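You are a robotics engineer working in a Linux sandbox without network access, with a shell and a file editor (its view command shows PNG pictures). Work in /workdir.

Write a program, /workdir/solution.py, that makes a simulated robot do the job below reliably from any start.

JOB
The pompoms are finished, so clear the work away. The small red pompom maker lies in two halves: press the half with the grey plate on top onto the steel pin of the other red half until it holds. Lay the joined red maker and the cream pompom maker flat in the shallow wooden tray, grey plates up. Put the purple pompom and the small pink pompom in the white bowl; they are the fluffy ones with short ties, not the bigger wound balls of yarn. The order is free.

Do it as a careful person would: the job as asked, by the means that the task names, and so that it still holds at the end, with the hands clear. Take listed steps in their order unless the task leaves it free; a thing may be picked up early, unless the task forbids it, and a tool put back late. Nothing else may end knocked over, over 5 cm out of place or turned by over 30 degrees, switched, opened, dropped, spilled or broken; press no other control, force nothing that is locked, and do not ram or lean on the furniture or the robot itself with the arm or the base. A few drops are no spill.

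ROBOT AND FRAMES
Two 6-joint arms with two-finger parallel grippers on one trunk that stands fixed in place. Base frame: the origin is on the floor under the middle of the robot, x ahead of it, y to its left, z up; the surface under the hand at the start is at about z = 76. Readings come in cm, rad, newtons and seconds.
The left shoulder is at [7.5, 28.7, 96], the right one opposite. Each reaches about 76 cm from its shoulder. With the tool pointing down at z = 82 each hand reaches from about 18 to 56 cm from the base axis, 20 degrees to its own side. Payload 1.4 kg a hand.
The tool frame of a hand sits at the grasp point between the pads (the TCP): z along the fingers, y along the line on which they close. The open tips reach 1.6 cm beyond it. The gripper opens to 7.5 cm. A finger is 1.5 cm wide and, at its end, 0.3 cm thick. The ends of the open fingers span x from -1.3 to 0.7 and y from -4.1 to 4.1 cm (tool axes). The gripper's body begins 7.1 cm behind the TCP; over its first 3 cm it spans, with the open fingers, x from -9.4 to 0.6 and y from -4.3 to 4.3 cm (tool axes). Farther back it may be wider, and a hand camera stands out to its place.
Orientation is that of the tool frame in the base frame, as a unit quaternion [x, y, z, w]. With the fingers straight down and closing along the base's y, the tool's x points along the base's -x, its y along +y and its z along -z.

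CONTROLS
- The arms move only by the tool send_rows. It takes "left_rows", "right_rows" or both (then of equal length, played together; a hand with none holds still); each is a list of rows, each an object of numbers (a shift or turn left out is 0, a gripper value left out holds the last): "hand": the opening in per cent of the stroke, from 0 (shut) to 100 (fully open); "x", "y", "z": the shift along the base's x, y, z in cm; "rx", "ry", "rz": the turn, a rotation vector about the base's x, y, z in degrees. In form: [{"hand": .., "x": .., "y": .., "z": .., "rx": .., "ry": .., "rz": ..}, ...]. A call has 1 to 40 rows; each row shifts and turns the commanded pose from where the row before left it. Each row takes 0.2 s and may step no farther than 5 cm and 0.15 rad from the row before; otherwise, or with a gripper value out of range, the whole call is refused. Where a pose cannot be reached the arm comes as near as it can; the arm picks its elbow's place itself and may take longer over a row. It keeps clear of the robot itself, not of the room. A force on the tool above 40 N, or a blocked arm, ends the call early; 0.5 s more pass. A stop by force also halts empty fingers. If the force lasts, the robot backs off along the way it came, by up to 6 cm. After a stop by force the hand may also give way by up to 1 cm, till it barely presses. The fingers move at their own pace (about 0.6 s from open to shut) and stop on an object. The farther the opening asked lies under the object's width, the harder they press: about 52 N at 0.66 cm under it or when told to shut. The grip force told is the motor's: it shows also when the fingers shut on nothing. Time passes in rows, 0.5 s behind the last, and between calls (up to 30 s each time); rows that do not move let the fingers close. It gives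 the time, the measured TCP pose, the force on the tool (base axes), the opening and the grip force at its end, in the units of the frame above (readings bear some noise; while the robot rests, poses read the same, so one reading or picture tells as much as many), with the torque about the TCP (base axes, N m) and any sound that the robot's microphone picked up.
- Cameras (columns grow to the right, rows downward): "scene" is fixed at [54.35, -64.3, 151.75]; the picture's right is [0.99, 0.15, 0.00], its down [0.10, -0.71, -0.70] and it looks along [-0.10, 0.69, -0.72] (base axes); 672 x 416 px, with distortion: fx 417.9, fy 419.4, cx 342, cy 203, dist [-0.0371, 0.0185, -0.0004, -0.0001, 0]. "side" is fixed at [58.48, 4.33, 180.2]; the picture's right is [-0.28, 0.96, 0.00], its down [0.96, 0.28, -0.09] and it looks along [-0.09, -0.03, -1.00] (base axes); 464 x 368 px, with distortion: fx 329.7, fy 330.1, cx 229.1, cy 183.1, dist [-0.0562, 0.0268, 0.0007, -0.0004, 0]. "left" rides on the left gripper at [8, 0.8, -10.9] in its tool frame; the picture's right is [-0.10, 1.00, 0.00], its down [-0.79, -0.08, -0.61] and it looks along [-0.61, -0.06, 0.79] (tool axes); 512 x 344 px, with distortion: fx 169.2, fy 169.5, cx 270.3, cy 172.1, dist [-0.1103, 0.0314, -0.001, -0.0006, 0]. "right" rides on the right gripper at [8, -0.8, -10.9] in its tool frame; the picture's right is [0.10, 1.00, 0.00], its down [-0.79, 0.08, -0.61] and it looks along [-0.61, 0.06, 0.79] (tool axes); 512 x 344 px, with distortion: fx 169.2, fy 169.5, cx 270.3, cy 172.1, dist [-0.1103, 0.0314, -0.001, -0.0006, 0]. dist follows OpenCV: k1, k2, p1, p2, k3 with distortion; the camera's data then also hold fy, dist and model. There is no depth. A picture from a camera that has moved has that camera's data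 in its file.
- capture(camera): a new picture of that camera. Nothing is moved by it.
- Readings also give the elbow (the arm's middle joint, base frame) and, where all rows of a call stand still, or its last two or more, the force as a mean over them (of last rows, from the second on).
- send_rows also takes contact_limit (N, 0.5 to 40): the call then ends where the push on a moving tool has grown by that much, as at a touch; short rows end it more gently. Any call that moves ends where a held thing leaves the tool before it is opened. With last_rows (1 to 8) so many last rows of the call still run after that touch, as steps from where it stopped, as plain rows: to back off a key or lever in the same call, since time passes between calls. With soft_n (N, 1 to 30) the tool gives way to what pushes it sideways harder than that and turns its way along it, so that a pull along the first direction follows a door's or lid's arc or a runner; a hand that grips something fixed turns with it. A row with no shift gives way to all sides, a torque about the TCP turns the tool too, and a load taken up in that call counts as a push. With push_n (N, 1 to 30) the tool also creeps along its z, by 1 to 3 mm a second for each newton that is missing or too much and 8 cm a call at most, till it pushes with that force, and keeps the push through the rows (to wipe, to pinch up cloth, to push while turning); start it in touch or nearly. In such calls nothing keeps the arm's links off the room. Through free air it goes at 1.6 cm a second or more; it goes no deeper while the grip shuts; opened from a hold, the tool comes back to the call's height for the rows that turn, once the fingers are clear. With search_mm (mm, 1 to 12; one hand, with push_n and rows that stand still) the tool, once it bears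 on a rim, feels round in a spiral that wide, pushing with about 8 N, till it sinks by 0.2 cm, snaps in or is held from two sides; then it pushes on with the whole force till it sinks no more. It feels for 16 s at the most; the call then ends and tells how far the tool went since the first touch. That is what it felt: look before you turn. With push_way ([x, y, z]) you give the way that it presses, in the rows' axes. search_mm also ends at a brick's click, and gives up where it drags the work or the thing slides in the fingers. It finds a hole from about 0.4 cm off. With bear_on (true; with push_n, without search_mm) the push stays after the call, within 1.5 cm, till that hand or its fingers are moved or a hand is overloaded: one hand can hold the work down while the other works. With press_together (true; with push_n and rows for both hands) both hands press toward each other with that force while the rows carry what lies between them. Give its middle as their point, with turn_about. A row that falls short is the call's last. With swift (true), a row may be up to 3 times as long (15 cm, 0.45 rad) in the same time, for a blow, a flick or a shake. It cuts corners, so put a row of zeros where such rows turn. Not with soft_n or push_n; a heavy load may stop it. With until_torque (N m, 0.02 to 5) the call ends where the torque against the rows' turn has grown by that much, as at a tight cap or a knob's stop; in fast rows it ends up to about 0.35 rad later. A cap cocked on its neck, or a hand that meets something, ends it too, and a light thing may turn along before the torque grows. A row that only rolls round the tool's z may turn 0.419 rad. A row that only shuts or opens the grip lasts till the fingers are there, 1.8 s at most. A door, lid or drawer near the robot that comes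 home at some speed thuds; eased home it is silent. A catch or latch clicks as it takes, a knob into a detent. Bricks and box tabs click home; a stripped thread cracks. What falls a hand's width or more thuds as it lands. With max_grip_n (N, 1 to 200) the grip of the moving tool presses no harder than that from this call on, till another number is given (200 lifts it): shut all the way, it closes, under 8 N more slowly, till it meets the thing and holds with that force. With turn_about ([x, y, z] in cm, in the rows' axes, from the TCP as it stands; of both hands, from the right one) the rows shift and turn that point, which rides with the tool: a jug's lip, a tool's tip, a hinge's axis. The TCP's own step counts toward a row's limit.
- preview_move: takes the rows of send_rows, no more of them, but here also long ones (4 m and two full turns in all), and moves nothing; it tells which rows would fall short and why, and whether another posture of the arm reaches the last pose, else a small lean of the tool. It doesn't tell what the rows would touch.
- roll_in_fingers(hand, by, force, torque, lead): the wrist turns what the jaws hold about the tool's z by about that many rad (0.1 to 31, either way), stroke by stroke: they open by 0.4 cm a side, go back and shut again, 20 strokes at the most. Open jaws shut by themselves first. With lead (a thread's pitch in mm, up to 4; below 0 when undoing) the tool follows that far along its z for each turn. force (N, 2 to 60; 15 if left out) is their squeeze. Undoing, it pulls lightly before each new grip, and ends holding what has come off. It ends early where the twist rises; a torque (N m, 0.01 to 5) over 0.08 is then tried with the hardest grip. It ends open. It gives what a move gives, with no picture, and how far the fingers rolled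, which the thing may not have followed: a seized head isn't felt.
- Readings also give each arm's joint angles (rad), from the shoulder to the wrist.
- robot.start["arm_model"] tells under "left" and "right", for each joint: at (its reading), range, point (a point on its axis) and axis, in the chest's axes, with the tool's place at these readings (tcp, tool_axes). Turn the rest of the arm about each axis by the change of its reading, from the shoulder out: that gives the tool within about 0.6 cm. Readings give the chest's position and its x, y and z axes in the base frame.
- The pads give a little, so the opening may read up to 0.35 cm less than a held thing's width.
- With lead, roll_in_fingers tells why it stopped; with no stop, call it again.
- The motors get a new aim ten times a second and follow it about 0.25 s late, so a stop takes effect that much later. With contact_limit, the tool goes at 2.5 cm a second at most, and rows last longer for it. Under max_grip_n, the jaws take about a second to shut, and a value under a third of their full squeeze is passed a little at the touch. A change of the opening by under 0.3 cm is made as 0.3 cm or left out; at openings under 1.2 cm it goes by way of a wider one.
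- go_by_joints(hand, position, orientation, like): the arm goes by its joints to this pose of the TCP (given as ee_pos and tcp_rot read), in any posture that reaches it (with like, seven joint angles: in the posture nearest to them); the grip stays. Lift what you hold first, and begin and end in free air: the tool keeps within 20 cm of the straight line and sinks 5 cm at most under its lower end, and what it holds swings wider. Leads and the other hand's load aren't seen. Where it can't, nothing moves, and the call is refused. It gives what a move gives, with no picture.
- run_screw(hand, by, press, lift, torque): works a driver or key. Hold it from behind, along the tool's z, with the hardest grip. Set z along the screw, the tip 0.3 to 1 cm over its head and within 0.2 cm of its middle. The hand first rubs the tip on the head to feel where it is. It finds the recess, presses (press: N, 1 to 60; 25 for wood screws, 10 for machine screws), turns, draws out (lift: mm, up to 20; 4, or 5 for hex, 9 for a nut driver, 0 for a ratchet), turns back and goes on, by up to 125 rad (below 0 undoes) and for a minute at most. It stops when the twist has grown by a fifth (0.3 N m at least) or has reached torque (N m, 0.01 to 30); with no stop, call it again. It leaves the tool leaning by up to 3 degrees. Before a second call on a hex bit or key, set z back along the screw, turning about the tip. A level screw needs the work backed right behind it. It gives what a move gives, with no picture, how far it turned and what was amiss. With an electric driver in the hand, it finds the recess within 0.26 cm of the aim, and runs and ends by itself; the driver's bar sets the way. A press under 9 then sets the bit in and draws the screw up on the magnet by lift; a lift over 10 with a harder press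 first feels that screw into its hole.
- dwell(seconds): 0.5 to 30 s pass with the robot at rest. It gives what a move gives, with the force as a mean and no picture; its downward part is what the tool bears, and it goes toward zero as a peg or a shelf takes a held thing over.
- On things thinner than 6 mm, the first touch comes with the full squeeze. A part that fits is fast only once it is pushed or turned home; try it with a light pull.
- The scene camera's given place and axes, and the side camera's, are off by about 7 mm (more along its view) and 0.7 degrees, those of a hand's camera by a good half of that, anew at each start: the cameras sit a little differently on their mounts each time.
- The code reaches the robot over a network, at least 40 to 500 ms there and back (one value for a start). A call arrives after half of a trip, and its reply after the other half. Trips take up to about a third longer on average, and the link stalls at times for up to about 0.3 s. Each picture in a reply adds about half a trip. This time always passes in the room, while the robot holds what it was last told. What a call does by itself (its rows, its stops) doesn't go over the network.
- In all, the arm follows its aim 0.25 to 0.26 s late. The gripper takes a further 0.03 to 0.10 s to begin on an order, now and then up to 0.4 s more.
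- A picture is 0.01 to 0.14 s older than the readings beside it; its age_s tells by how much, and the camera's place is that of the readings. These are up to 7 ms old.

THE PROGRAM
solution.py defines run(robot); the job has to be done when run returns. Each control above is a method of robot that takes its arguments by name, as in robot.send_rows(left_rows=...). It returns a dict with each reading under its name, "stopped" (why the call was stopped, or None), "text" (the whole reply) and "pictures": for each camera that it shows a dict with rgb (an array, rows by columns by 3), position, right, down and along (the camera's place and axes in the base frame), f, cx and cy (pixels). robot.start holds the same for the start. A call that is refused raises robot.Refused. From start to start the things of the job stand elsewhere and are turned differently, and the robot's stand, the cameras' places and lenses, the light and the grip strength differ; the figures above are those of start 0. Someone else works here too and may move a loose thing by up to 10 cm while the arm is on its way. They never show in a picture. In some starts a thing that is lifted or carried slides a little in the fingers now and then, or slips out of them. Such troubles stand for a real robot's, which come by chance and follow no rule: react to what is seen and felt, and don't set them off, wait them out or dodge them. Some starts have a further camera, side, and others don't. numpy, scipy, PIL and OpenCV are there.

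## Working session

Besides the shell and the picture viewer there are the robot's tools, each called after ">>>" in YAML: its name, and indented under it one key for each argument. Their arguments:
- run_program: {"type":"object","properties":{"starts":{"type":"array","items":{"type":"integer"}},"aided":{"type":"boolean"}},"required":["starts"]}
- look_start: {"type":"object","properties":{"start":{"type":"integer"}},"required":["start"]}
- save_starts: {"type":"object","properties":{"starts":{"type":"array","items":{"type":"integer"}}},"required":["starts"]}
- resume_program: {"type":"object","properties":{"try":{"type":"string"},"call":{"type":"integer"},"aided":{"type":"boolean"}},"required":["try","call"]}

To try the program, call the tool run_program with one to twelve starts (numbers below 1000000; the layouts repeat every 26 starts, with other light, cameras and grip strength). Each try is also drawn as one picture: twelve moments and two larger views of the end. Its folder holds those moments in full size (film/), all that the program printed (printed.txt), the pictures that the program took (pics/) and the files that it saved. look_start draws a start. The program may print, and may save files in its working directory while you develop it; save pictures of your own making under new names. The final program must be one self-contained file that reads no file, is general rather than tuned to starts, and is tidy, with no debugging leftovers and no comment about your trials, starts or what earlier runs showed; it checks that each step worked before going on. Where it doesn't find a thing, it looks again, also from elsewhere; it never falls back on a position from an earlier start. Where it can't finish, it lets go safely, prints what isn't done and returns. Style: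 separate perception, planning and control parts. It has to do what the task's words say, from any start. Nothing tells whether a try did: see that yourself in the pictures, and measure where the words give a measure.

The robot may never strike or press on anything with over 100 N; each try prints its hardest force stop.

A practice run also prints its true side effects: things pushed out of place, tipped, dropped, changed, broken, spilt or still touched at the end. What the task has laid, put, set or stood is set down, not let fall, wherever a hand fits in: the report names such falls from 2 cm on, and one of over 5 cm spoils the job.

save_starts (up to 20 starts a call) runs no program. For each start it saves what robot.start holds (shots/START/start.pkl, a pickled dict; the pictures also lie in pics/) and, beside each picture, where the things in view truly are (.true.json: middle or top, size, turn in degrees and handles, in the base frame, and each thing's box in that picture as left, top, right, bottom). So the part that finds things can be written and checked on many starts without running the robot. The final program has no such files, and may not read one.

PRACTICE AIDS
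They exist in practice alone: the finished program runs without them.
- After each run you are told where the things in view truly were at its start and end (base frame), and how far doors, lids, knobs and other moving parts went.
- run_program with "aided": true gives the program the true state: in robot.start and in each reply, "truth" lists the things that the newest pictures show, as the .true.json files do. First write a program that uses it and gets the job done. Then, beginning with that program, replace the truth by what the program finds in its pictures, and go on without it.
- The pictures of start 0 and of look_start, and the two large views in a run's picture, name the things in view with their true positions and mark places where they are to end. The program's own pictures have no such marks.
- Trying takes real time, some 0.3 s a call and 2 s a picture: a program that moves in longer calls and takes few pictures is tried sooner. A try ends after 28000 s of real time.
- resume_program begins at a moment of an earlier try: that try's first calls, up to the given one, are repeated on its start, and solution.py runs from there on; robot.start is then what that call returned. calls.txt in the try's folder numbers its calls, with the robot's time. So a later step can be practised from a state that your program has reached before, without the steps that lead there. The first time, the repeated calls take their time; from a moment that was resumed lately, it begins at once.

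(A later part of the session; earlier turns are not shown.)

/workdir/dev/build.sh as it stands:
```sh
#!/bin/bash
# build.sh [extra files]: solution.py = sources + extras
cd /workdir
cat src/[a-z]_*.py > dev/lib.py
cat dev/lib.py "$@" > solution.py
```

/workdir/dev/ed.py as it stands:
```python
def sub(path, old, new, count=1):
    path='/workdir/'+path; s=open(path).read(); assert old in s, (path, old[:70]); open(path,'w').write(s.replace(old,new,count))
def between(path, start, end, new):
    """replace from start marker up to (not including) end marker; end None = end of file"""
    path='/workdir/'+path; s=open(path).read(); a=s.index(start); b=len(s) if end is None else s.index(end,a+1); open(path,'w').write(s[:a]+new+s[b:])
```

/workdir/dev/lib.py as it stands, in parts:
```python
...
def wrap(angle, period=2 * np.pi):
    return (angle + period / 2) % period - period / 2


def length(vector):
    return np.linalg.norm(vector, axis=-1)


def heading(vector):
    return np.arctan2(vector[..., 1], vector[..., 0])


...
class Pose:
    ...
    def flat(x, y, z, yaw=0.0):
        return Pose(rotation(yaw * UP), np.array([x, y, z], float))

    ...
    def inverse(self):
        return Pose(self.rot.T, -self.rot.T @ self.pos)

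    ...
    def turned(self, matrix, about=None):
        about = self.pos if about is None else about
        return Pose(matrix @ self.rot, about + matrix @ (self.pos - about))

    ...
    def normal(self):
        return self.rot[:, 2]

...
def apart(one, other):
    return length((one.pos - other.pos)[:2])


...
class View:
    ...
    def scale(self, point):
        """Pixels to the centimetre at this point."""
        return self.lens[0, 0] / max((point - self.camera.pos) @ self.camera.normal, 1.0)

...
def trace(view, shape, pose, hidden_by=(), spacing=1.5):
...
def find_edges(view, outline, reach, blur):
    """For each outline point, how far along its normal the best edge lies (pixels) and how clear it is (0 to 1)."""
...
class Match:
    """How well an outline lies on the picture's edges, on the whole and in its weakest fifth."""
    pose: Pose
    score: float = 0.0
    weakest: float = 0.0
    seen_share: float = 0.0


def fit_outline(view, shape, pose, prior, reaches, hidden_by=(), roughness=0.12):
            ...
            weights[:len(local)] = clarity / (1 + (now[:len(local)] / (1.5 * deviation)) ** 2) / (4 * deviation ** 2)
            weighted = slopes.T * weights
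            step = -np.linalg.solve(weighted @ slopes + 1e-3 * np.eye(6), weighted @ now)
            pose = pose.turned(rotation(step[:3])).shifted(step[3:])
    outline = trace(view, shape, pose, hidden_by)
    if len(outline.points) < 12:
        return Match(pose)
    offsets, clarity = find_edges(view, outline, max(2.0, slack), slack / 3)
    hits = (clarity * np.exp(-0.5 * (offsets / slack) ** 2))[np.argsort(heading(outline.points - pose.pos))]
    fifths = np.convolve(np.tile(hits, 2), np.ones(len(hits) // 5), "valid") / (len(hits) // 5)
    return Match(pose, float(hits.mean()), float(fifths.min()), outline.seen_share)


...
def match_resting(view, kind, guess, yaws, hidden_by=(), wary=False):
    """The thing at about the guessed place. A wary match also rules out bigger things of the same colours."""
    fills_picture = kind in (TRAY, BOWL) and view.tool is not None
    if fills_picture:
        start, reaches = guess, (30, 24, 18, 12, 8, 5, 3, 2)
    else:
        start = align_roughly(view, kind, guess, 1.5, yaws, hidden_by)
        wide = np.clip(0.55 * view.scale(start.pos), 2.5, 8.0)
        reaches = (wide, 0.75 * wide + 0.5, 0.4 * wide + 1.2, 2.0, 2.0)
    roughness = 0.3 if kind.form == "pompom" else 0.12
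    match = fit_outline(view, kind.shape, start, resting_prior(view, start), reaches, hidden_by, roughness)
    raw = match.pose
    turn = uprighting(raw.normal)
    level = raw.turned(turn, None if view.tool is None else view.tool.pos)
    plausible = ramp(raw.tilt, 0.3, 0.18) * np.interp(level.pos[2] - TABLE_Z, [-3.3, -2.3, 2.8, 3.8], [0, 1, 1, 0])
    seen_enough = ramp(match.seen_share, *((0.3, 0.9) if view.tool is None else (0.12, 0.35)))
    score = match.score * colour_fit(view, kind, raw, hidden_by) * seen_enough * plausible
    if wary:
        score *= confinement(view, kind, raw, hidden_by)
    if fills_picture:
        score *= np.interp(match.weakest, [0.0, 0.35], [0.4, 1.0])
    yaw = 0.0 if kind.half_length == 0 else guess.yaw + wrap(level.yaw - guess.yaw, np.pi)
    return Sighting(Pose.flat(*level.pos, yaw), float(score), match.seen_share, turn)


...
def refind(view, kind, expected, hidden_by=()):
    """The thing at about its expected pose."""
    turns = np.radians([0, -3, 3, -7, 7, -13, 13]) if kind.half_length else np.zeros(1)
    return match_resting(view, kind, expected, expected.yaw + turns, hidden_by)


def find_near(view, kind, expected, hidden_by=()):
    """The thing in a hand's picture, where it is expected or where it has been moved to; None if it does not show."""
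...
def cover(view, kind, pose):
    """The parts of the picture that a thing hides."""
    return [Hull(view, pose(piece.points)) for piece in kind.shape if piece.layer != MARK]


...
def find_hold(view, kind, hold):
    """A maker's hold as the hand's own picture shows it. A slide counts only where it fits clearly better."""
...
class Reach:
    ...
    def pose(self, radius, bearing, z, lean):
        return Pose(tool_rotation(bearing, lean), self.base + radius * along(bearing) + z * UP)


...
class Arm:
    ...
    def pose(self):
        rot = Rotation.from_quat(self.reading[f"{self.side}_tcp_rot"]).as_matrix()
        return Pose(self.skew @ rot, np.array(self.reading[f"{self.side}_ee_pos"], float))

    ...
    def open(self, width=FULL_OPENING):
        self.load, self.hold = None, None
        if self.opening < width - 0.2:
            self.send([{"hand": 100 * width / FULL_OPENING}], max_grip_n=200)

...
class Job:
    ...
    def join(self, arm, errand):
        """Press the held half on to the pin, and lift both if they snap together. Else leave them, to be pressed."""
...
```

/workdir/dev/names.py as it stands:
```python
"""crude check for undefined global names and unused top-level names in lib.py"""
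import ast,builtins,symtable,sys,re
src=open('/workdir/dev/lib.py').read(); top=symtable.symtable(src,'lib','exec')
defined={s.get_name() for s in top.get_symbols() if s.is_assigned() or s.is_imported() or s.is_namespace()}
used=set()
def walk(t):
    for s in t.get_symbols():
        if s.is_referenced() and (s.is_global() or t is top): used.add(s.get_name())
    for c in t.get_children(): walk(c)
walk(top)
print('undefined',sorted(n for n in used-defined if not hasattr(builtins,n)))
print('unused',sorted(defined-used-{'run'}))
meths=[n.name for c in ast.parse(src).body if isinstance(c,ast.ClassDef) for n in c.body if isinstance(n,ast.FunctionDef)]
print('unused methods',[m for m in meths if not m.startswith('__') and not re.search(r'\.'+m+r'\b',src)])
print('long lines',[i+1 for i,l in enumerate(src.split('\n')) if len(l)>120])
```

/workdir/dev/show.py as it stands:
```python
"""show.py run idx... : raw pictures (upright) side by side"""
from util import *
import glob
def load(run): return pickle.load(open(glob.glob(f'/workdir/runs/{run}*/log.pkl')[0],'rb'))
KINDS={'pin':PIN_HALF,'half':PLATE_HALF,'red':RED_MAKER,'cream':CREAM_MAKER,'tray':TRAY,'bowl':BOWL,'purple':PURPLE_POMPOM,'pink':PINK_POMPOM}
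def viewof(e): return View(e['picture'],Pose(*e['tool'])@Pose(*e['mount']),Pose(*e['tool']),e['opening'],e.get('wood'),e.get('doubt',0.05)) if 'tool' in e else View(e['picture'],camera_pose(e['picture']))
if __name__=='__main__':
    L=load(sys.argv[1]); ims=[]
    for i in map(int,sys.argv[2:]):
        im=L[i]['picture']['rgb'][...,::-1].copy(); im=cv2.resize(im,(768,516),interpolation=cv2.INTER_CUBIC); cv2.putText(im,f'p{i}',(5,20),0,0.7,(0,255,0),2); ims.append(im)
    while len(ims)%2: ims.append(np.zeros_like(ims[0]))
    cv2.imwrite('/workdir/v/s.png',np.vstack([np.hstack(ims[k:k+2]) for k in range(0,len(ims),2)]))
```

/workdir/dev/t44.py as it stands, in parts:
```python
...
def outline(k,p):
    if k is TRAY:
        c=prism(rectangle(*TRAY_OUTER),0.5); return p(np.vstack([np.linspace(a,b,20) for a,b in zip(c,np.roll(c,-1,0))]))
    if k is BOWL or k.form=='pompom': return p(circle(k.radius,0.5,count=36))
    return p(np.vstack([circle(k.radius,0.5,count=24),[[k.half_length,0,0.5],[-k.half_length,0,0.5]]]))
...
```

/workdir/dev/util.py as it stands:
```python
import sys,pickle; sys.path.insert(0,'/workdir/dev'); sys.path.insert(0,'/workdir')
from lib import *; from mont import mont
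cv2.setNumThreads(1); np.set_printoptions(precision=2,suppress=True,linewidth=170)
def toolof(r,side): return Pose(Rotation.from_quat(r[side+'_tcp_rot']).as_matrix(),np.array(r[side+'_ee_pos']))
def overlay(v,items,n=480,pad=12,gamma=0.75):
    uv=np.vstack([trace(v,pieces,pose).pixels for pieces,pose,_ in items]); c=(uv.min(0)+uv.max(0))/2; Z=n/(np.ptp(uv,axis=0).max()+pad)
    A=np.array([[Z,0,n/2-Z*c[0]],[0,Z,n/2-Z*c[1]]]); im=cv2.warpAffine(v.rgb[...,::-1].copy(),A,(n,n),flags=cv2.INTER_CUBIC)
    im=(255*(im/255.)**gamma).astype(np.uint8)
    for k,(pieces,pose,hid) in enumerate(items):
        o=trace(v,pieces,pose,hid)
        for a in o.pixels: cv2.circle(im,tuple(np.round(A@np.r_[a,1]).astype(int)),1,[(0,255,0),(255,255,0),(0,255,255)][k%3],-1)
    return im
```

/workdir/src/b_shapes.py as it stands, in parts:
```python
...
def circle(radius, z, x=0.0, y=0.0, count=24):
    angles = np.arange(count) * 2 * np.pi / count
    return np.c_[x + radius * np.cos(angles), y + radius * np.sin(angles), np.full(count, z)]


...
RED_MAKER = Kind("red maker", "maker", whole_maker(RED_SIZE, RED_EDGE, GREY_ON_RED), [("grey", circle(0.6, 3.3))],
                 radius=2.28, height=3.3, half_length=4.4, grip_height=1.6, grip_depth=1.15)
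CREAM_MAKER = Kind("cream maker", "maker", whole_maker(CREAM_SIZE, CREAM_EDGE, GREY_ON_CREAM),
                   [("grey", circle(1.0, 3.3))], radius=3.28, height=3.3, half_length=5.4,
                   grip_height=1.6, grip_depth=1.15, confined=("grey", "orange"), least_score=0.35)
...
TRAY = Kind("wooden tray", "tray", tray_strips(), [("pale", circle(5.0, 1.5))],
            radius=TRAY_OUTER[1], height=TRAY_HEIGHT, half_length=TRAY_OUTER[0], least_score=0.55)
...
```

View /workdir/v/s.png

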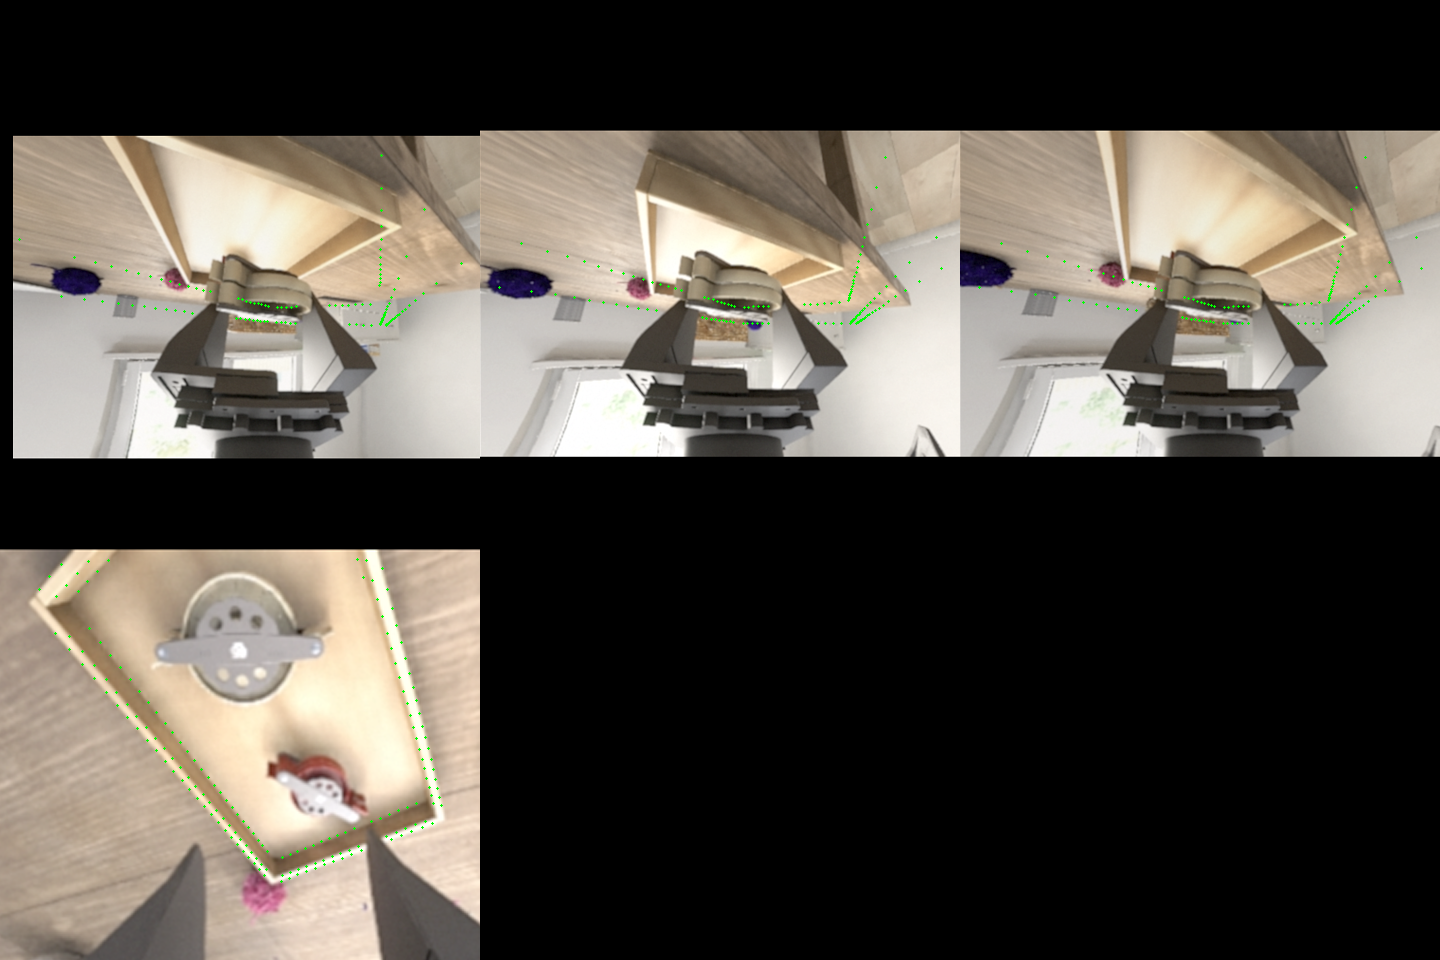

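```bash
cd /workdir/dev && cat > t50.py <<'EOF'
"""tray fits in pictures with a load: t50.py run idx..."""
from show import *
L=load(sys.argv[1]); ims=[]
for i in map(int,sys.argv[2:]):
    e=L[i]; v=viewof(e); W={KINDS[k]:Pose(*p) for k,p in e['world'].items()}; exp=W[TRAY]; hid=[]
    if e['load']:
        k=KINDS[e['load']]; h=find_hold(v,k,Pose(*e['hold'])); hid=cover(v,k,v.tool@h.inverse())
    for k in (RED_MAKER,CREAM_MAKER):
        if k in W and e['load']!={RED_MAKER:'red',CREAM_MAKER:'cream'}[k] and apart(W[k],exp)<10: hid+=cover(v,k,W[k])
    s=find_near(v,TRAY,exp,hid); raw=s.pose.turned(s.turn.T,v.tool.pos)
    print(i,'exp',exp.pos,round(np.degrees(exp.yaw),1),'->',round(s.score,2),s.pose.pos,round(np.degrees(s.pose.yaw),1),'cam',v.camera.pos,'tool',v.tool.pos)
    for dx in (-3,-1.5,1.5,3):
        r=refind(v,TRAY,exp@Pose.flat(dx,0,0),hid); print('    ',dx,round(r.score,2),r.pose.pos,round(np.degrees(r.pose.yaw),1))
    im=cv2.resize(v.rgb[...,::-1].copy(),None,fx=1.5,fy=1.5,interpolation=cv2.INTER_CUBIC)
    for a in trace(v,TRAY.shape,raw,hid).pixels: cv2.circle(im,tuple(np.round(1.5*a).astype(int)),1,(255,0,0),-1)
    cv2.putText(im,f'p{i}',(5,20),0,0.7,(0,255,0),2); ims.append(im[:400])
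while len(ims)%2: ims.append(np.zeros_like(ims[0]))
cv2.imwrite('/workdir/v/s.png',np.vstack([np.hstack(ims[k:k+2]) for k in range(0,len(ims),2)]))
EOF
python3 t50.py 030_start476484 24 25 26 27; grep -n "TRAY" ../src/b_shapes.py; sed -n '/^def tray_strips/,/^def /p;/^class Strips/,/^def /p' ../src/b_shapes.py
```

```text
24 exp [42.21 18.08 75.58] 4.7 -> 0.81 [38.96 16.98 75.73] 10.3 cam [25.05 11.27 86.01] tool [35.9  17.5  83.82]
     -3 0.71 [39.85 17.21 75.74] 10.3
     -1.5 0.52 [40.84 17.29 75.72] 10.3
     1.5 0.72 [42.76 17.79 75.74] 10.4
     3 0.28 [44.55 17.8  75.69] 10.1
25 exp [38.96 16.98 75.73] 10.3 -> 0.61 [42.6  18.01 75.82] 10.8 cam [23.51  8.08 85.25] tool [33.39 15.51 82.32]
     -3 0.3 [36.12 16.83 75.9 ] 10.9
     -1.5 0.36 [38.38 17.14 75.75] 10.9
     1.5 0.45 [40.35 17.6  75.86] 10.8
     3 0.6 [42.6  18.01 75.82] 10.8
26 exp [42.6  18.01 75.82] 10.8 -> 0.79 [42.81 17.73 75.71] 10.3 cam [26.93  9.22 86.45] tool [36.79 16.76 83.74]
     -3 0.54 [39.83 17.33 75.81] 10.4
     -1.5 0.41 [41.49 17.58 75.77] 10.4
     1.5 0.75 [42.8  17.73 75.71] 10.3
     3 0.27 [46.11 17.99 75.58] 9.8
27 exp [42.81 17.73 75.71] 10.3 -> 0.76 [42.87 17.78 75.66] 10.2 cam [27.21  9.   81.99] tool [37.02 16.56 79.18]
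     -3 0.27 [39.97 17.13 75.61] 10.5
     -1.5 0.41 [41.21 17.38 75.63] 10.6
     1.5 0.35 [43.15 17.85 75.67] 9.8
     3 0.7 [47.38 18.53 75.77] 9.0
126:    outer, inner = (prism(rectangle(*half_size), 0.0) for half_size in (TRAY_OUTER, TRAY_INNER))
133:            outside_top, inside_top = outside + TRAY_HEIGHT * UP, inside + TRAY_HEIGHT * UP
136:                                             (inside_top, inside + TRAY_FLOOR * UP, -outward, YELLOW_EDGE)]:
170:TRAY_OUTER, TRAY_INNER, TRAY_FLOOR, TRAY_HEIGHT = np.array([13.0, 8.5]), np.array([12.4, 7.9]), 0.4, 3.0
190:TRAY = Kind("wooden tray", "tray", tray_strips(), [("pale", circle(5.0, 1.5))],
191:            radius=TRAY_OUTER[1], height=TRAY_HEIGHT, half_length=TRAY_OUTER[0], least_score=0.55)
192:HOMES = {RED_MAKER: TRAY, CREAM_MAKER: TRAY, PURPLE_POMPOM: BOWL, PINK_POMPOM: BOWL}
class Strips:
    """Long flat faces, as points on their edges: each with the point across the face, its run, facing and edge."""
    points: np.ndarray
    across: np.ndarray
    runs: np.ndarray
    facings: np.ndarray
    edges: np.ndarray


def circle(radius, z, x=0.0, y=0.0, count=24):
def tray_strips():
    """The rim and the inner and outer walls of the tray."""
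    outer, inner = (prism(rectangle(*half_size), 0.0) for half_size in (TRAY_OUTER, TRAY_INNER))
    rows = []
    for a, b in zip(range(4), (1, 2, 3, 0)):
        run = (outer[b] - outer[a]) / length(outer[b] - outer[a])
        outward = np.cross(run, UP)
        for share in np.linspace(0.06, 0.94, int(length(outer[b] - outer[a]))):
            outside, inside = (corners[a] + share * (corners[b] - corners[a]) for corners in (outer, inner))
            outside_top, inside_top = outside + TRAY_HEIGHT * UP, inside + TRAY_HEIGHT * UP
            for one, other, facing, edge in [(outside_top, inside_top, UP, BRIGHT_EDGE),
                                             (outside_top, outside, outward, YELLOW_EDGE),
                                             (inside_top, inside + TRAY_FLOOR * UP, -outward, YELLOW_EDGE)]:
                rows += [(one, other, run, facing, edge), (other, one, run, facing, edge)]
    return Strips(*(np.array(column, float) for column in zip(*rows)))


@dataclass(frozen=True, eq=False)
class Kind:
    """A sort of thing. Swatches pair a colour with points that show it; confined colours end at its outline.

    It is gripped at grip_height, grip_depth behind the fingertips. A close look has to match it by least_score.
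    """
    name: str
    form: str
    shape: object
    swatches: list
    radius: float
    height: float
    half_length: float = 0.0
    grip_height: float = 0.0
    grip_depth: float = 0.0
    confined: tuple = ()
    least_score: float = 0.45

    @property
    def middle(self):
        return self.grip_height * UP


def pompom(colour, radius, centre_z, edge):
```

View /workdir/v/s.png

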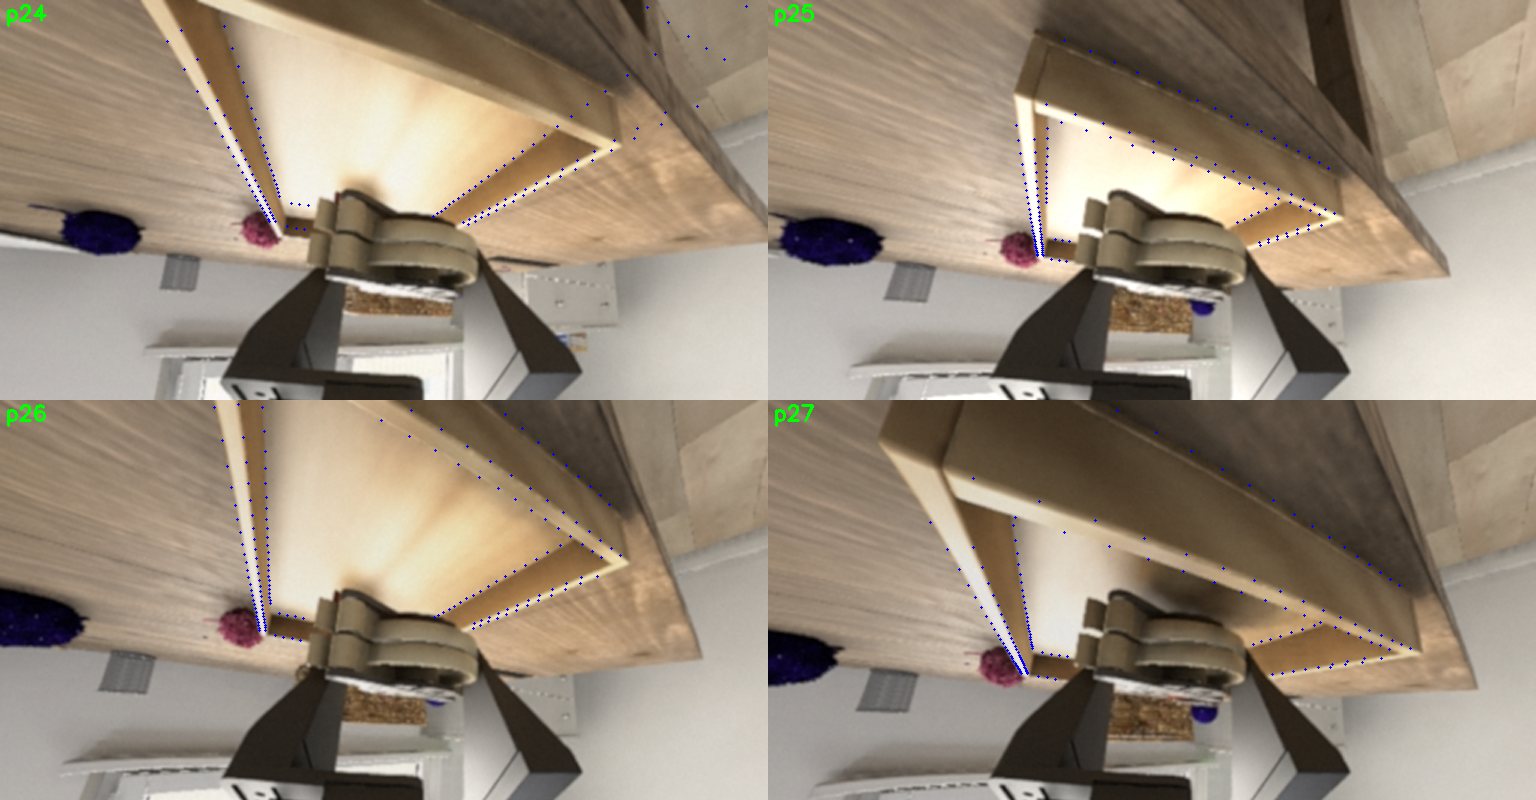

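```bash
cd /workdir && ls -la runs/*/log.pkl | awk '{print $5, $9}' | awk '{n++; s+=$1} END {print n, s/1e6}'; ls runs/*/log.pkl | cut -d/ -f2 | cut -d_ -f1 | sort | uniq -c | tr '\n' ' '; echo; for r in runs/026_* runs/028_* runs/030_*; do echo -n "$(basename $r): "; grep "see tray" $r/trace.txt | sed -E 's/.* p([0-9]+) see tray ([0-9.]+) s([0-9.]+) \[[^]]*\] d \[ *([-0-9.]+) +([-0-9.]+) .*/\1 \2 \4 \5/' | awk '{d=sqrt($3*$3+$4*$4); printf "p%s:%s/%.1f ", $1,$2,d}'; echo; done
```

```text
100 2742.97
      1 003       1 004       1 005       2 006       1 007       1 010       3 011       5 012       7 013       4 017       6 018       2 019      10 020       6 022      12 023       4 024       4 025      12 026       4 027      12 028       2 030 
026_start104: p22:0.95/2.2 p24:0.91/1.4 p31:0.86/1.2 p33:0.91/1.2 p60:0.91/0.7 
026_start105: p17:0.93/1.1 p19:0.92/0.2 p25:0.87/0.0 p27:0.92/0.0 p45:0.91/0.0 
026_start106: p10:0.81/2.1 p12:0.81/0.6 p18:0.90/0.7 p20:0.79/1.2 p43:0.82/2.2 
026_start107: p9:0.82/2.0 p11:0.90/1.5 p17:0.76/1.9 p19:0.90/1.9 p36:0.90/0.1 
026_start108: p26:0.83/0.6 p28:0.87/0.5 p34:0.88/0.1 p36:0.88/0.1 p60:0.86/0.1 
026_start109: p21:0.81/0.6 p23:0.78/0.3 p29:0.80/0.1 p31:0.80/0.1 p48:0.80/0.1 
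026_start110: p16:0.90/0.3 p18:0.88/0.2 p24:0.72/1.1 p26:0.92/1.3 p50:0.90/0.1 
026_start112: p25:0.90/2.1 p27:0.85/0.5 p34:0.84/0.6 p36:0.87/0.5 p61:0.89/1.5 
026_start113: p25:0.87/1.7 p27:0.89/0.2 p33:0.69/0.7 p35:0.89/0.7 p52:0.88/0.0 
026_start117: p19:0.85/2.6 p20:0.86/0.3 p22:0.85/2.0 p30:0.90/1.8 p32:0.84/2.6 p55:0.84/2.9 
026_start120: p18:0.74/0.5 p20:0.86/0.2 p26:0.82/0.1 p28:0.85/0.1 p47:0.85/0.1 
026_start129: p24:0.89/0.8 p26:0.86/0.1 p32:0.85/0.4 p34:0.86/0.3 p52:0.85/0.1 
028_start193173: p18:0.86/0.9 p20:0.92/0.8 p26:0.81/2.8 p27:0.80/0.1 p29:0.92/2.8 p46:0.92/0.2 
028_start267532: p18:0.89/2.5 p20:0.90/0.3 p27:0.71/1.4 p29:0.90/1.5 p53:0.88/1.6 
028_start420416: p10:0.91/1.2 p12:0.92/1.0 p18:0.89/0.7 p20:0.93/0.5 p38:0.93/0.1 
028_start424621: p19:0.81/0.3 p21:0.89/0.4 p27:0.81/1.1 p29:0.88/1.2 p46:0.89/0.0 
028_start435507: p25:0.80/0.6 p27:0.84/0.2 p33:0.89/0.7 p35:0.82/0.6 p53:0.84/0.0 
028_start49672: p18:0.88/2.1 p20:0.88/0.6 p26:0.80/1.5 p28:0.90/1.6 p46:0.90/0.0 
028_start611166: p25:0.87/2.1 p27:0.87/0.2 p33:0.80/2.0 p35:0.85/1.8 p53:0.89/3.2 
028_start633770: p19:0.85/0.1 p21:0.85/0.2 p27:0.66/1.8 p29:0.92/1.9 p46:0.90/0.0 
028_start793664: p25:0.91/0.6 p27:0.93/0.3 p33:0.92/0.3 p35:0.92/0.4 p52:0.91/0.1 
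028_start799521: p25:0.83/0.3 p27:0.91/0.3 p33:0.75/1.1 p35:0.93/1.2 p52:0.91/0.0 
028_start88625: p35:0.84/1.5 p37:0.88/0.7 p43:0.77/0.4 p45:0.87/0.4 p62:0.88/0.1 
028_start903407: p18:0.83/1.6 p20:0.92/0.3 p26:0.84/0.8 p28:0.92/0.6 p46:0.91/0.1 
030_start174005: p18:0.83/3.0 p19:0.84/0.1 p21:0.88/2.2 p27:0.76/2.5 p29:0.87/2.5 p47:0.89/0.0 
030_start476484: p16:0.90/0.6 p18:0.85/0.6 p24:0.81/3.4 p25:0.61/3.7 p26:0.79/0.4 p28:0.88/0.6 p52:0.87/0.1 
```

```bash
cd /workdir/dev && cat > t51.py <<'EOF'
"""collect hand pictures near the tray"""
from show import *
import os
out=[]
for d in sorted(glob.glob('/workdir/runs/0[23]*/log.pkl')):
    name=d.split('/')[-2]
    if name[:3] not in ('020','022','023','026','028','030'): continue
    try: L=pickle.load(open(d,'rb'))
    except Exception as ex: print(name,ex); continue
    for i,e in enumerate(L):
        if 'tool' not in e or 'tray' not in e['world'] or e['load'] not in ('red','cream',None): continue
        t=Pose(*e['world']['tray']); tool=Pose(*e['tool'])
        local=t.inverse()(tool.pos)
        if (np.abs(local[:2])<[12,7]).all() and (e['load'] or tool.pos[2]>88):
            e=dict(e); e['name']=f'{name}/{i}'; out.append(e)
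print(len(out), sum(bool(e['load']) for e in out))
pickle.dump(out,open('/tmp/trays.pkl','wb'))
EOF
python3 t51.py
cat > t52.py <<'EOF'
"""local optima of the tray fit along its length"""
from show import *
import lib
from multiprocessing import Pool
E=pickle.load(open('/tmp/trays.pkl','rb'))
def setup(e):
    v=viewof(e); W={KINDS[k]:Pose(*p) for k,p in e['world'].items()}; exp=W[TRAY]; hid=[]
    if e['load']:
        k=KINDS[e['load']]; hid=cover(v,k,v.tool@Pose(*e['hold']).inverse())
    for k,n in ((RED_MAKER,'red'),(CREAM_MAKER,'cream')):
        if k in W and e['load']!=n and apart(W[k],exp)<10: hid+=cover(v,k,W[k])
    return v,exp,hid
def sides(v,s,hid):
    raw=s.pose.turned(s.turn.T,v.tool.pos); o=trace(v,TRAY.shape,raw,hid)
    if len(o.points)<12: return [(0,0)]*4
    slack=max(0.8,0.12*min(v.scale(raw.pos),15.)); off,cl=find_edges(v,o,max(2.,slack),slack/3); h=cl*np.exp(-0.5*(off/slack)**2)
    l=raw.inverse()(o.points); end=np.abs(l[:,0])>12.0
    return [(int(m.sum()),float(h[m].mean()) if m.any() else 0) for m in (end&(l[:,0]>0),end&(l[:,0]<0),~end&(l[:,1]>0),~end&(l[:,1]<0))]
def work(n):
    e=E[n]; v,exp,hid=setup(e); res=[]
    for dx in (0,-6,-4.5,-3,-1.5,1.5,3,4.5,6):
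        s=refind(v,TRAY,exp@Pose.flat(dx,0,0),hid); res.append((dx,s.score,(exp.inverse()@s.pose).pos,s.seen_share,sides(v,s,hid)))
    return e['name'],e['load'],res
if __name__=='__main__':
    with Pool(2) as p: R=p.map(work,range(len(E)))
    pickle.dump(R,open('/tmp/trayfits.pkl','wb'))
    for n,(name,load,res) in enumerate(R):
        best=max(res,key=lambda r:r[1]); riv=[r for r in res if length((r[2]-best[2])[:2])>1.0]
        r=max(riv,key=lambda r:r[1]) if riv else None
        if r and r[1]>best[1]-0.06:
            f=lambda r:'%.2f x%.1f y%.1f '%(r[1],r[2][0],r[2][1])+' '.join('%d:%.2f'%s for s in r[4])
            print(n,name,load,'|',f(best),'|',f(r))
EOF
time python3 t52.py
```

```text
392 228
0 020_start26/17 red | 0.94 x0.2 y-0.9 6:0.84 17:0.94 35:0.90 93:0.94 | 0.91 x2.0 y-0.8 2:0.45 9:0.24 32:0.94 99:0.96
1 020_start26/18 red | 0.96 x-0.4 y0.0 0:0.00 15:0.91 52:0.92 86:0.96 | 0.90 x-4.1 y0.1 3:0.26 6:0.26 61:0.91 84:0.96
8 020_start27/9 red | 0.92 x-0.0 y-0.2 0:0.00 18:0.81 47:0.90 79:0.94 | 0.88 x2.6 y-0.2 0:0.00 10:0.26 42:0.89 71:0.96
103 022_start37/27 cream | 0.71 x-4.8 y0.4 0:0.00 5:0.20 74:0.71 57:0.72 | 0.70 x0.3 y0.2 0:0.00 65:0.63 54:0.82 44:0.55
110 022_start38/27 cream | 0.77 x0.0 y-0.9 8:0.54 33:0.75 60:0.69 19:0.89 | 0.75 x-1.2 y-1.0 14:0.36 28:0.67 68:0.78 20:0.83
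113 022_start39/11 red | 0.88 x-1.9 y0.4 0:0.00 27:0.73 80:0.87 77:0.92 | 0.84 x0.7 y0.2 0:0.00 17:0.17 80:0.89 65:0.95
116 022_start39/19 cream | 0.38 x-3.4 y2.0 35:0.29 0:0.00 66:0.42 40:0.54 | 0.36 x0.4 y1.4 31:0.51 5:0.51 55:0.47 56:0.40
117 022_start39/20 cream | 0.80 x-4.4 y0.0 17:0.49 0:0.00 24:0.90 40:0.87 | 0.75 x4.4 y0.2 17:0.53 7:0.43 20:0.95 81:0.82
174 023_start47/33 cream | 0.83 x0.1 y0.0 10:0.78 68:0.81 17:0.75 94:0.85 | 0.77 x6.6 y-0.2 13:0.73 33:0.38 0:0.00 80:0.92
257 026_start112/34 cream | 0.84 x0.4 y-0.3 4:0.62 59:0.76 57:0.83 102:0.89 | 0.81 x-3.6 y-1.1 4:0.53 13:0.27 78:0.78 87:0.91
309 028_start420416/19 cream | 0.86 x-0.2 y-0.2 25:0.89 0:0.00 63:0.76 62:0.94 | 0.82 x-5.1 y-0.1 17:0.30 0:0.00 42:0.83 61:0.96
330 028_start49672/27 cream | 0.47 x6.0 y-0.6 0:0.00 9:0.62 32:0.75 27:0.79 | 0.41 x-0.0 y-0.1 6:0.63 24:0.92 60:0.81 22:0.78
375 030_start174005/18 red | 0.83 x-2.9 y0.9 8:0.76 40:0.60 78:0.89 67:0.87 | 0.77 x3.3 y0.4 0:0.00 21:0.10 85:0.85 51:0.92
386 030_start476484/24 cream | 0.77 x-5.7 y-1.1 13:0.49 0:0.00 83:0.70 74:0.92 | 0.74 x-2.6 y-0.8 7:0.22 19:0.16 80:0.73 89:0.89
389 030_start476484/27 cream | 0.76 x-4.4 y-0.0 7:0.37 1:0.02 51:0.57 90:0.88 | 0.73 x0.1 y0.1 7:0.46 66:0.59 23:0.67 101:0.86
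real	1m19.688s
user	2m35.414s
sys	0m0.936s
```

```bash
cd /workdir/dev && ls -la /tmp/trayfits.pkl /tmp/trays.pkl && cat > t53.py <<'EOF'
from util import *
R=pickle.load(open('/tmp/trayfits.pkl','rb'))
def ends(r,k):
    (n1,h1),(n2,h2)=r[4][:2]; return (n1*h1+n2*h2)/(n1+n2+k)
def evidence(r): return sum(n*h*h for n,h in r[4][:2])*r[1]**3
for k,top,floor in [(0,1e-6,1.0),(4,0.6,0.6),(6,0.6,0.6),(8,0.55,0.6),(8,0.55,0.4),(12,0.5,0.5),(12,0.5,0.3),(16,0.45,0.4)]:
    marg=[];tr=[];bad=[]
    for n,(name,load,res) in enumerate(R):
        t=max(res,key=evidence)
        sc=lambda r:r[1]*np.interp(ends(r,k),[0,top],[floor,1])
        good=max(sc(r) for r in res if length((r[2]-t[2])[:2])<=1.0); riv=max([sc(r) for r in res if length((r[2]-t[2])[:2])>1.0],default=0)
        marg.append(good-riv); tr.append(good)
        if good-riv<0.06 or good<0.6: bad.append('%d(%.2f/%.2f)'%(n,good,riv))
    print(k,top,floor,'margin pct',np.percentile(marg,[0,1,3,10,50]),'true pct',np.percentile(tr,[0,1,3,10,50]),'<0.78:',np.mean(np.array(tr)<0.78).round(2),' '.join(bad))
EOF
python3 t53.py
```

```text
-rw-r--r-- 1 agent agent    532304 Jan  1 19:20 /tmp/trayfits.pkl
-rw-r--r-- 1 agent agent 207959070 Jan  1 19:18 /tmp/trays.pkl
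0 1e-06 1.0 margin pct [-0.11 -0.03  0.04  0.11  0.44] true pct [0.36 0.58 0.69 0.79 0.88] <0.78: 0.1 0(0.94/0.91) 1(0.96/0.90) 8(0.92/0.88) 103(0.70/0.71) 109(0.57/0.36) 110(0.77/0.75) 113(0.88/0.84) 116(0.36/0.38) 117(0.75/0.80) 174(0.83/0.77) 257(0.84/0.81) 309(0.86/0.82) 316(0.58/0.28) 330(0.41/0.47) 372(0.66/0.76) 375(0.83/0.77) 379(0.54/0.39) 386(0.73/0.77) 389(0.73/0.76)
4 0.6 0.6 margin pct [-0.12  0.03  0.13  0.22  0.55] true pct [0.33 0.55 0.67 0.78 0.88] <0.78: 0.1 109(0.57/0.31) 110(0.77/0.74) 116(0.33/0.29) 117(0.66/0.69) 273(0.50/0.25) 316(0.58/0.21) 330(0.41/0.42) 372(0.64/0.76) 379(0.50/0.35) 386(0.67/0.66) 387(0.56/0.35)
6 0.6 0.6 margin pct [-0.11  0.03  0.14  0.23  0.55] true pct [0.32 0.55 0.67 0.78 0.88] <0.78: 0.1 109(0.56/0.30) 110(0.77/0.74) 116(0.32/0.29) 117(0.65/0.67) 273(0.49/0.25) 316(0.58/0.21) 330(0.41/0.40) 372(0.63/0.75) 379(0.50/0.35) 386(0.66/0.64) 387(0.55/0.35)
8 0.55 0.6 margin pct [-0.11  0.04  0.12  0.22  0.55] true pct [0.33 0.56 0.67 0.78 0.88] <0.78: 0.1 109(0.57/0.31) 110(0.77/0.74) 116(0.33/0.29) 117(0.65/0.67) 273(0.49/0.25) 316(0.58/0.21) 330(0.41/0.39) 372(0.65/0.76) 379(0.51/0.35) 386(0.67/0.64) 387(0.56/0.36)
8 0.55 0.4 margin pct [-0.11  0.05  0.14  0.26  0.61] true pct [0.31 0.54 0.67 0.78 0.88] <0.78: 0.1 109(0.57/0.28) 110(0.77/0.74) 116(0.31/0.27) 117(0.61/0.61) 273(0.43/0.25) 316(0.58/0.17) 330(0.41/0.36) 372(0.64/0.75) 379(0.50/0.34) 387(0.54/0.31)
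12 0.5 0.5 margin pct [-0.1   0.05  0.13  0.24  0.57] true pct [0.32 0.56 0.67 0.78 0.88] <0.78: 0.1 109(0.57/0.30) 110(0.77/0.74) 116(0.32/0.28) 117(0.62/0.63) 273(0.45/0.24) 316(0.58/0.19) 330(0.41/0.36) 372(0.66/0.75) 379(0.51/0.35) 387(0.57/0.34)
12 0.5 0.3 margin pct [-0.09  0.06  0.13  0.26  0.63] true pct [0.3  0.55 0.67 0.77 0.88] <0.78: 0.11 109(0.57/0.28) 110(0.77/0.74) 116(0.30/0.27) 117(0.57/0.56) 273(0.39/0.24) 316(0.58/0.15) 330(0.41/0.32) 372(0.66/0.75) 379(0.51/0.34) 387(0.55/0.29)
16 0.45 0.4 margin pct [-0.1   0.06  0.13  0.24  0.6 ] true pct [0.32 0.57 0.67 0.77 0.88] <0.78: 0.11 109(0.57/0.30) 110(0.77/0.74) 116(0.32/0.28) 117(0.60/0.59) 273(0.41/0.23) 316(0.58/0.17) 330(0.41/0.33) 372(0.66/0.76) 379(0.53/0.36) 387(0.58/0.32)
```

```bash
cd /workdir/dev && cat > t54.py <<'EOF'
from t52 import *
R=pickle.load(open('/tmp/trayfits.pkl','rb')); ims=[]
def evidence(r): return sum(n*h*h for n,h in r[4][:2])*r[1]**3
for n in map(int,sys.argv[1:]):
    e=E[n]; v,exp,hid=setup(e); res=R[n][2]; t=max(res,key=evidence); riv=max([r for r in res if length((r[2]-t[2])[:2])>1.0],key=lambda r:r[1])
    im=cv2.resize(v.rgb[...,::-1].copy(),None,fx=1.25,fy=1.25,interpolation=cv2.INTER_CUBIC)
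    for r,c in ((riv,(0,0,255)),(t,(255,0,0))):
        s=refind(v,TRAY,exp@Pose.flat(r[0],0,0),hid); raw=s.pose.turned(s.turn.T,v.tool.pos)
        for a in trace(v,TRAY.shape,raw,hid).pixels: cv2.circle(im,tuple(np.round(1.25*a).astype(int)),1,c,-1)
        print(n,e['name'],e['load'],'blue' if r is t else 'red','from',r[0],round(r[1],2),r[2],[(a,round(b,2)) for a,b in r[4]])
    cv2.putText(im,f'{n}',(5,20),0,0.7,(0,255,0),2); ims.append(im[:330])
while len(ims)%2: ims.append(np.zeros_like(ims[0]))
cv2.imwrite('/workdir/v/s.png',np.vstack([np.hstack(ims[k:k+2]) for k in range(0,len(ims),2)]))
EOF
python3 t54.py 110 116 117 273 330 372
```

```text
110 022_start38/27 cream red from 1.5 0.75 [-1.15 -1.01 -0.32] [(14, 0.36), (28, 0.67), (68, 0.78), (20, 0.83)]
110 022_start38/27 cream blue from 4.5 0.77 [ 0.02 -0.94 -0.13] [(8, 0.54), (33, 0.75), (60, 0.69), (19, 0.89)]
116 022_start39/19 cream red from -6 0.38 [-3.43  1.95  0.43] [(35, 0.29), (0, 0), (66, 0.42), (40, 0.54)]
116 022_start39/19 cream blue from -1.5 0.36 [0.38 1.36 0.65] [(31, 0.51), (5, 0.51), (55, 0.47), (56, 0.4)]
117 022_start39/20 cream red from -6 0.8 [-4.43  0.02 -0.09] [(17, 0.49), (0, 0), (24, 0.9), (40, 0.87)]
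117 022_start39/20 cream blue from 6 0.75 [ 4.36  0.2  -0.07] [(17, 0.53), (7, 0.43), (20, 0.95), (81, 0.82)]
273 026_start117/31 cream red from -1.5 0.25 [-0.91 -0.16  0.48] [(13, 0.88), (0, 0), (25, 0.96), (47, 0.8)]
273 026_start117/31 cream blue from -6 0.61 [-4.76  0.54  0.04] [(14, 0.44), (0, 0), (26, 0.99), (31, 0.44)]
330 028_start49672/27 cream red from 6 0.47 [ 5.98 -0.57  0.19] [(0, 0), (9, 0.62), (32, 0.75), (27, 0.79)]
330 028_start49672/27 cream blue from -6 0.41 [-0.02 -0.09  0.11] [(6, 0.63), (24, 0.92), (60, 0.81), (22, 0.78)]
372 028_start903407/27 cream red from -1.5 0.76 [ 0.06 -2.15  0.36] [(0, 0), (30, 0.68), (29, 0.85), (16, 0.66)]
372 028_start903407/27 cream blue from -3 0.66 [-2.5  -1.32  0.26] [(2, 0.23), (63, 0.61), (53, 0.77), (17, 0.58)]
```

View /workdir/v/s.png

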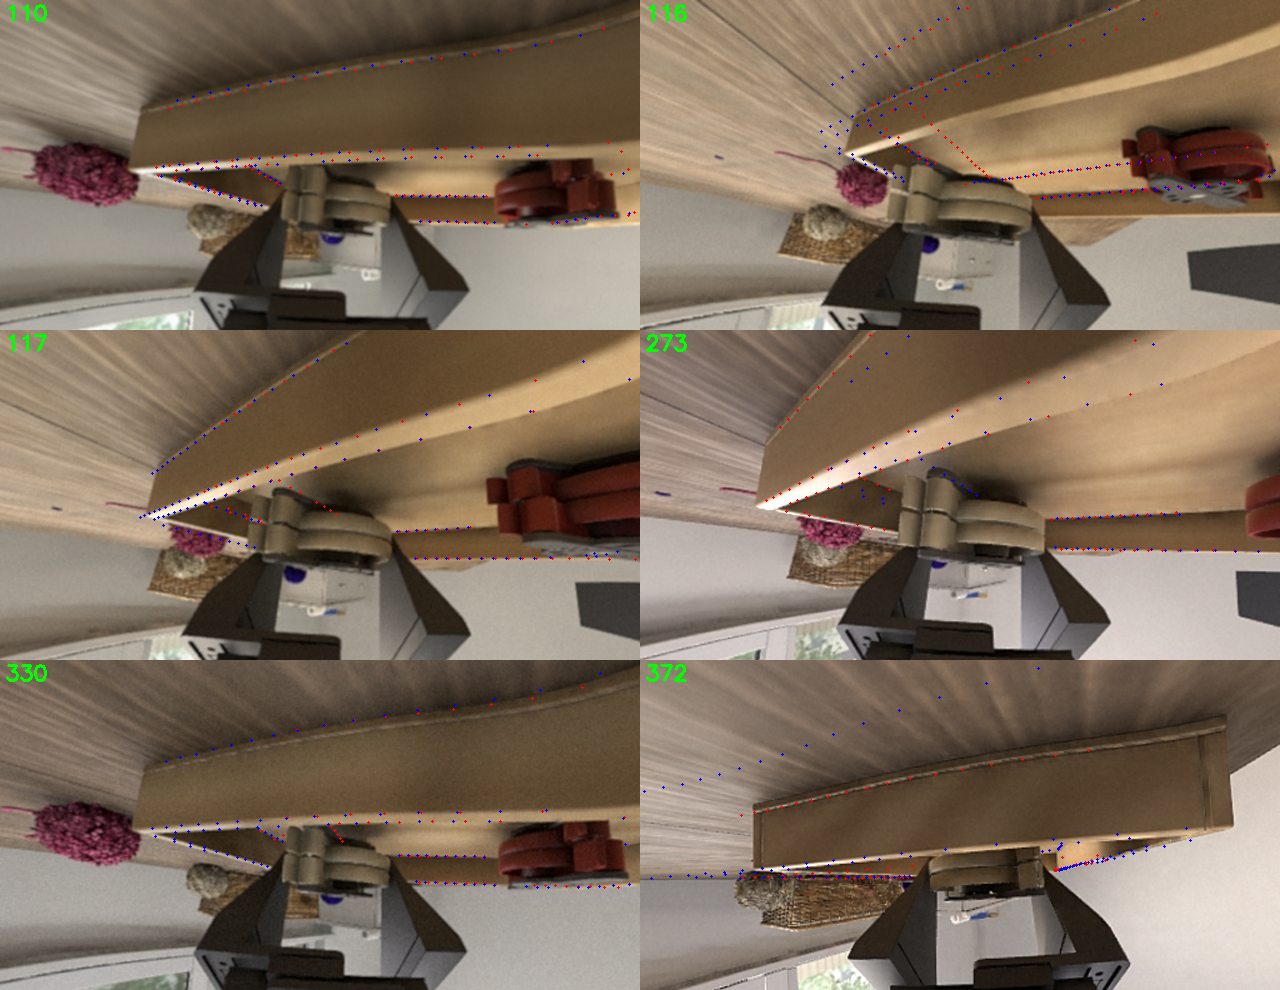

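```bash
cd /workdir/dev && cp lib.py oldlib.py && python3 - <<'EOF'
from ed import *
P='src/c_perception.py'
sub(P,'''    """How well an outline lies on the picture's edges, on the whole and in its weakest fifth."""
    pose: Pose
    score: float = 0.0
    weakest: float = 0.0
''','''    """How well an outline lies on the picture's edges: on the whole, in its weakest fifth and at the thing's ends."""
    pose: Pose
    score: float = 0.0
    weakest: float = 0.0
    at_ends: float = 0.0
''')
sub(P,'''    hits = (clarity * np.exp(-0.5 * (offsets / slack) ** 2))[np.argsort(heading(outline.points - pose.pos))]
    fifths = np.convolve(np.tile(hits, 2), np.ones(len(hits) // 5), "valid") / (len(hits) // 5)
    return Match(pose, float(hits.mean()), float(fifths.min()), outline.seen_share)
''','''    hits, bearings = clarity * np.exp(-0.5 * (offsets / slack) ** 2), heading(pose.inverse()(outline.points))
    fifths = np.convolve(np.tile(hits[bearings.argsort()], 2), np.ones(len(hits) // 5), "valid") / (len(hits) // 5)
    ends = hits[np.abs(wrap(bearings, np.pi)) < 0.58]
    return Match(pose, hits.mean(), fifths.min(), ends.sum() / (len(ends) + 8), outline.seen_share)
''')
sub(P,'''        score *= np.interp(match.weakest, [0.0, 0.35], [0.4, 1.0])
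''','''        score *= np.interp(match.weakest, [0.0, 0.35], [0.4, 1.0])
    if fills_picture and kind is TRAY:
        score *= np.interp(match.at_ends, [0.0, 0.55], [0.5, 1.0])
''')
EOF
./build.sh trace.py 2>/dev/null; cd /workdir && dev/build.sh && python3 dev/names.py && cd dev && cat > t55.py <<'EOF'
"""old against new find_near on the tray, with the expected pose set off"""
from t52 import *
import oldlib
R=pickle.load(open('/tmp/trayfits.pkl','rb'))
def evidence(r): return sum(n*h*h for n,h in r[4][:2])*r[1]**3
def one(n):
    e=E[n]; v,exp,hid=setup(e); t=max(R[n][2],key=evidence); true=refind(v,TRAY,exp@Pose.flat(t[0],0,0),hid).pose
    rng=np.random.default_rng(n); out=[]
    for spread in (1.2,2.5):
        guess=Pose.flat(*(true.pos+np.r_[rng.normal(0,spread,2),rng.normal(0,0.3)]),true.yaw+rng.normal(0,0.06))
        row=[]
        for m,kind in ((oldlib,oldlib.TRAY),(lib,TRAY)):
            s=m.find_near(v,kind,guess,hid); row.append(np.nan if s is None else apart(s.pose,true))
        out.append(row)
    return n,out
if __name__=='__main__':
    use=[n for n,e in enumerate(E) if e['name'][:3]>='023' and Pose(*e['tool']).pos[2]>81.6 and (e['load'] or n%3==0)]
    with Pool(2) as p: res=p.map(one,use,chunksize=2)
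    a=np.array([o for _,o in res]).reshape(-1,2); print(len(use),'pictures',len(a),'fits')
    for k,name in enumerate(('old','new')): print(name,'none',np.isnan(a[:,k]).sum(),'off>1',(a[:,k]>1).sum(),'off>2',(a[:,k]>2).sum())
    for n,o in res:
        if not (np.array(o)<1).all(): print(n,E[n]['name'],E[n]['load'],np.round(o,1).tolist())
EOF
time python3 t55.py
```

```text
undefined []
unused []
unused methods []
long lines []
126 pictures 252 fits
old none 0 off>1 6 off>2 4
new none 0 off>1 4 off>2 2
329 028_start49672/26 cream [[1.8, 1.8], [1.8, 1.8]]
379 030_start174005/27 cream [[2.1, 2.1], [2.1, 2.1]]
386 030_start476484/24 cream [[6.3, 0.0], [6.3, 0.0]]
real	2m44.976s
user	5m20.653s
sys	0m3.975s
```

```bash
cd /workdir/dev && python3 t50.py 028_start49672 26 && cp ../v/s.png ../v/a.png && python3 t50.py 030_start174005 27 && python3 -c "
import cv2,numpy as np
a=cv2.imread('/workdir/v/a.png')[:,:768]; b=cv2.imread('/workdir/v/s.png')[:,:768]; cv2.imwrite('/workdir/v/s.png',np.hstack([a,b]))"
```

```text
26 exp [39.18 24.35 75.81] 158.3 -> 0.8 [38.82 25.75 77.14] 154.3 cam [35.91 10.87 85.91] tool [44.18 21.51 84.07]
     -3 0.52 [38.76 24.84 76.18] 151.1
     -1.5 0.33 [38.95 24.75 75.85] 158.8
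     1.5 0.65 [38.16 24.12 77.16] 154.3
     3 0.66 [38.13 24.13 77.17] 154.3
27 exp [37.87 13.12 75.85] 11.4 -> 0.76 [36.78 15.37 77.22] 8.9 cam [44.48  0.6  86.35] tool [44.04 13.86 83.05]
     -3 0.51 [36.92 13.26 77.45] 8.0
     -1.5 0.5 [36.96 13.28 77.43] 8.1
     1.5 0.49 [36.99 13.3  77.4 ] 8.2
     3 0.35 [37.79 14.33 76.2 ] 6.8
```

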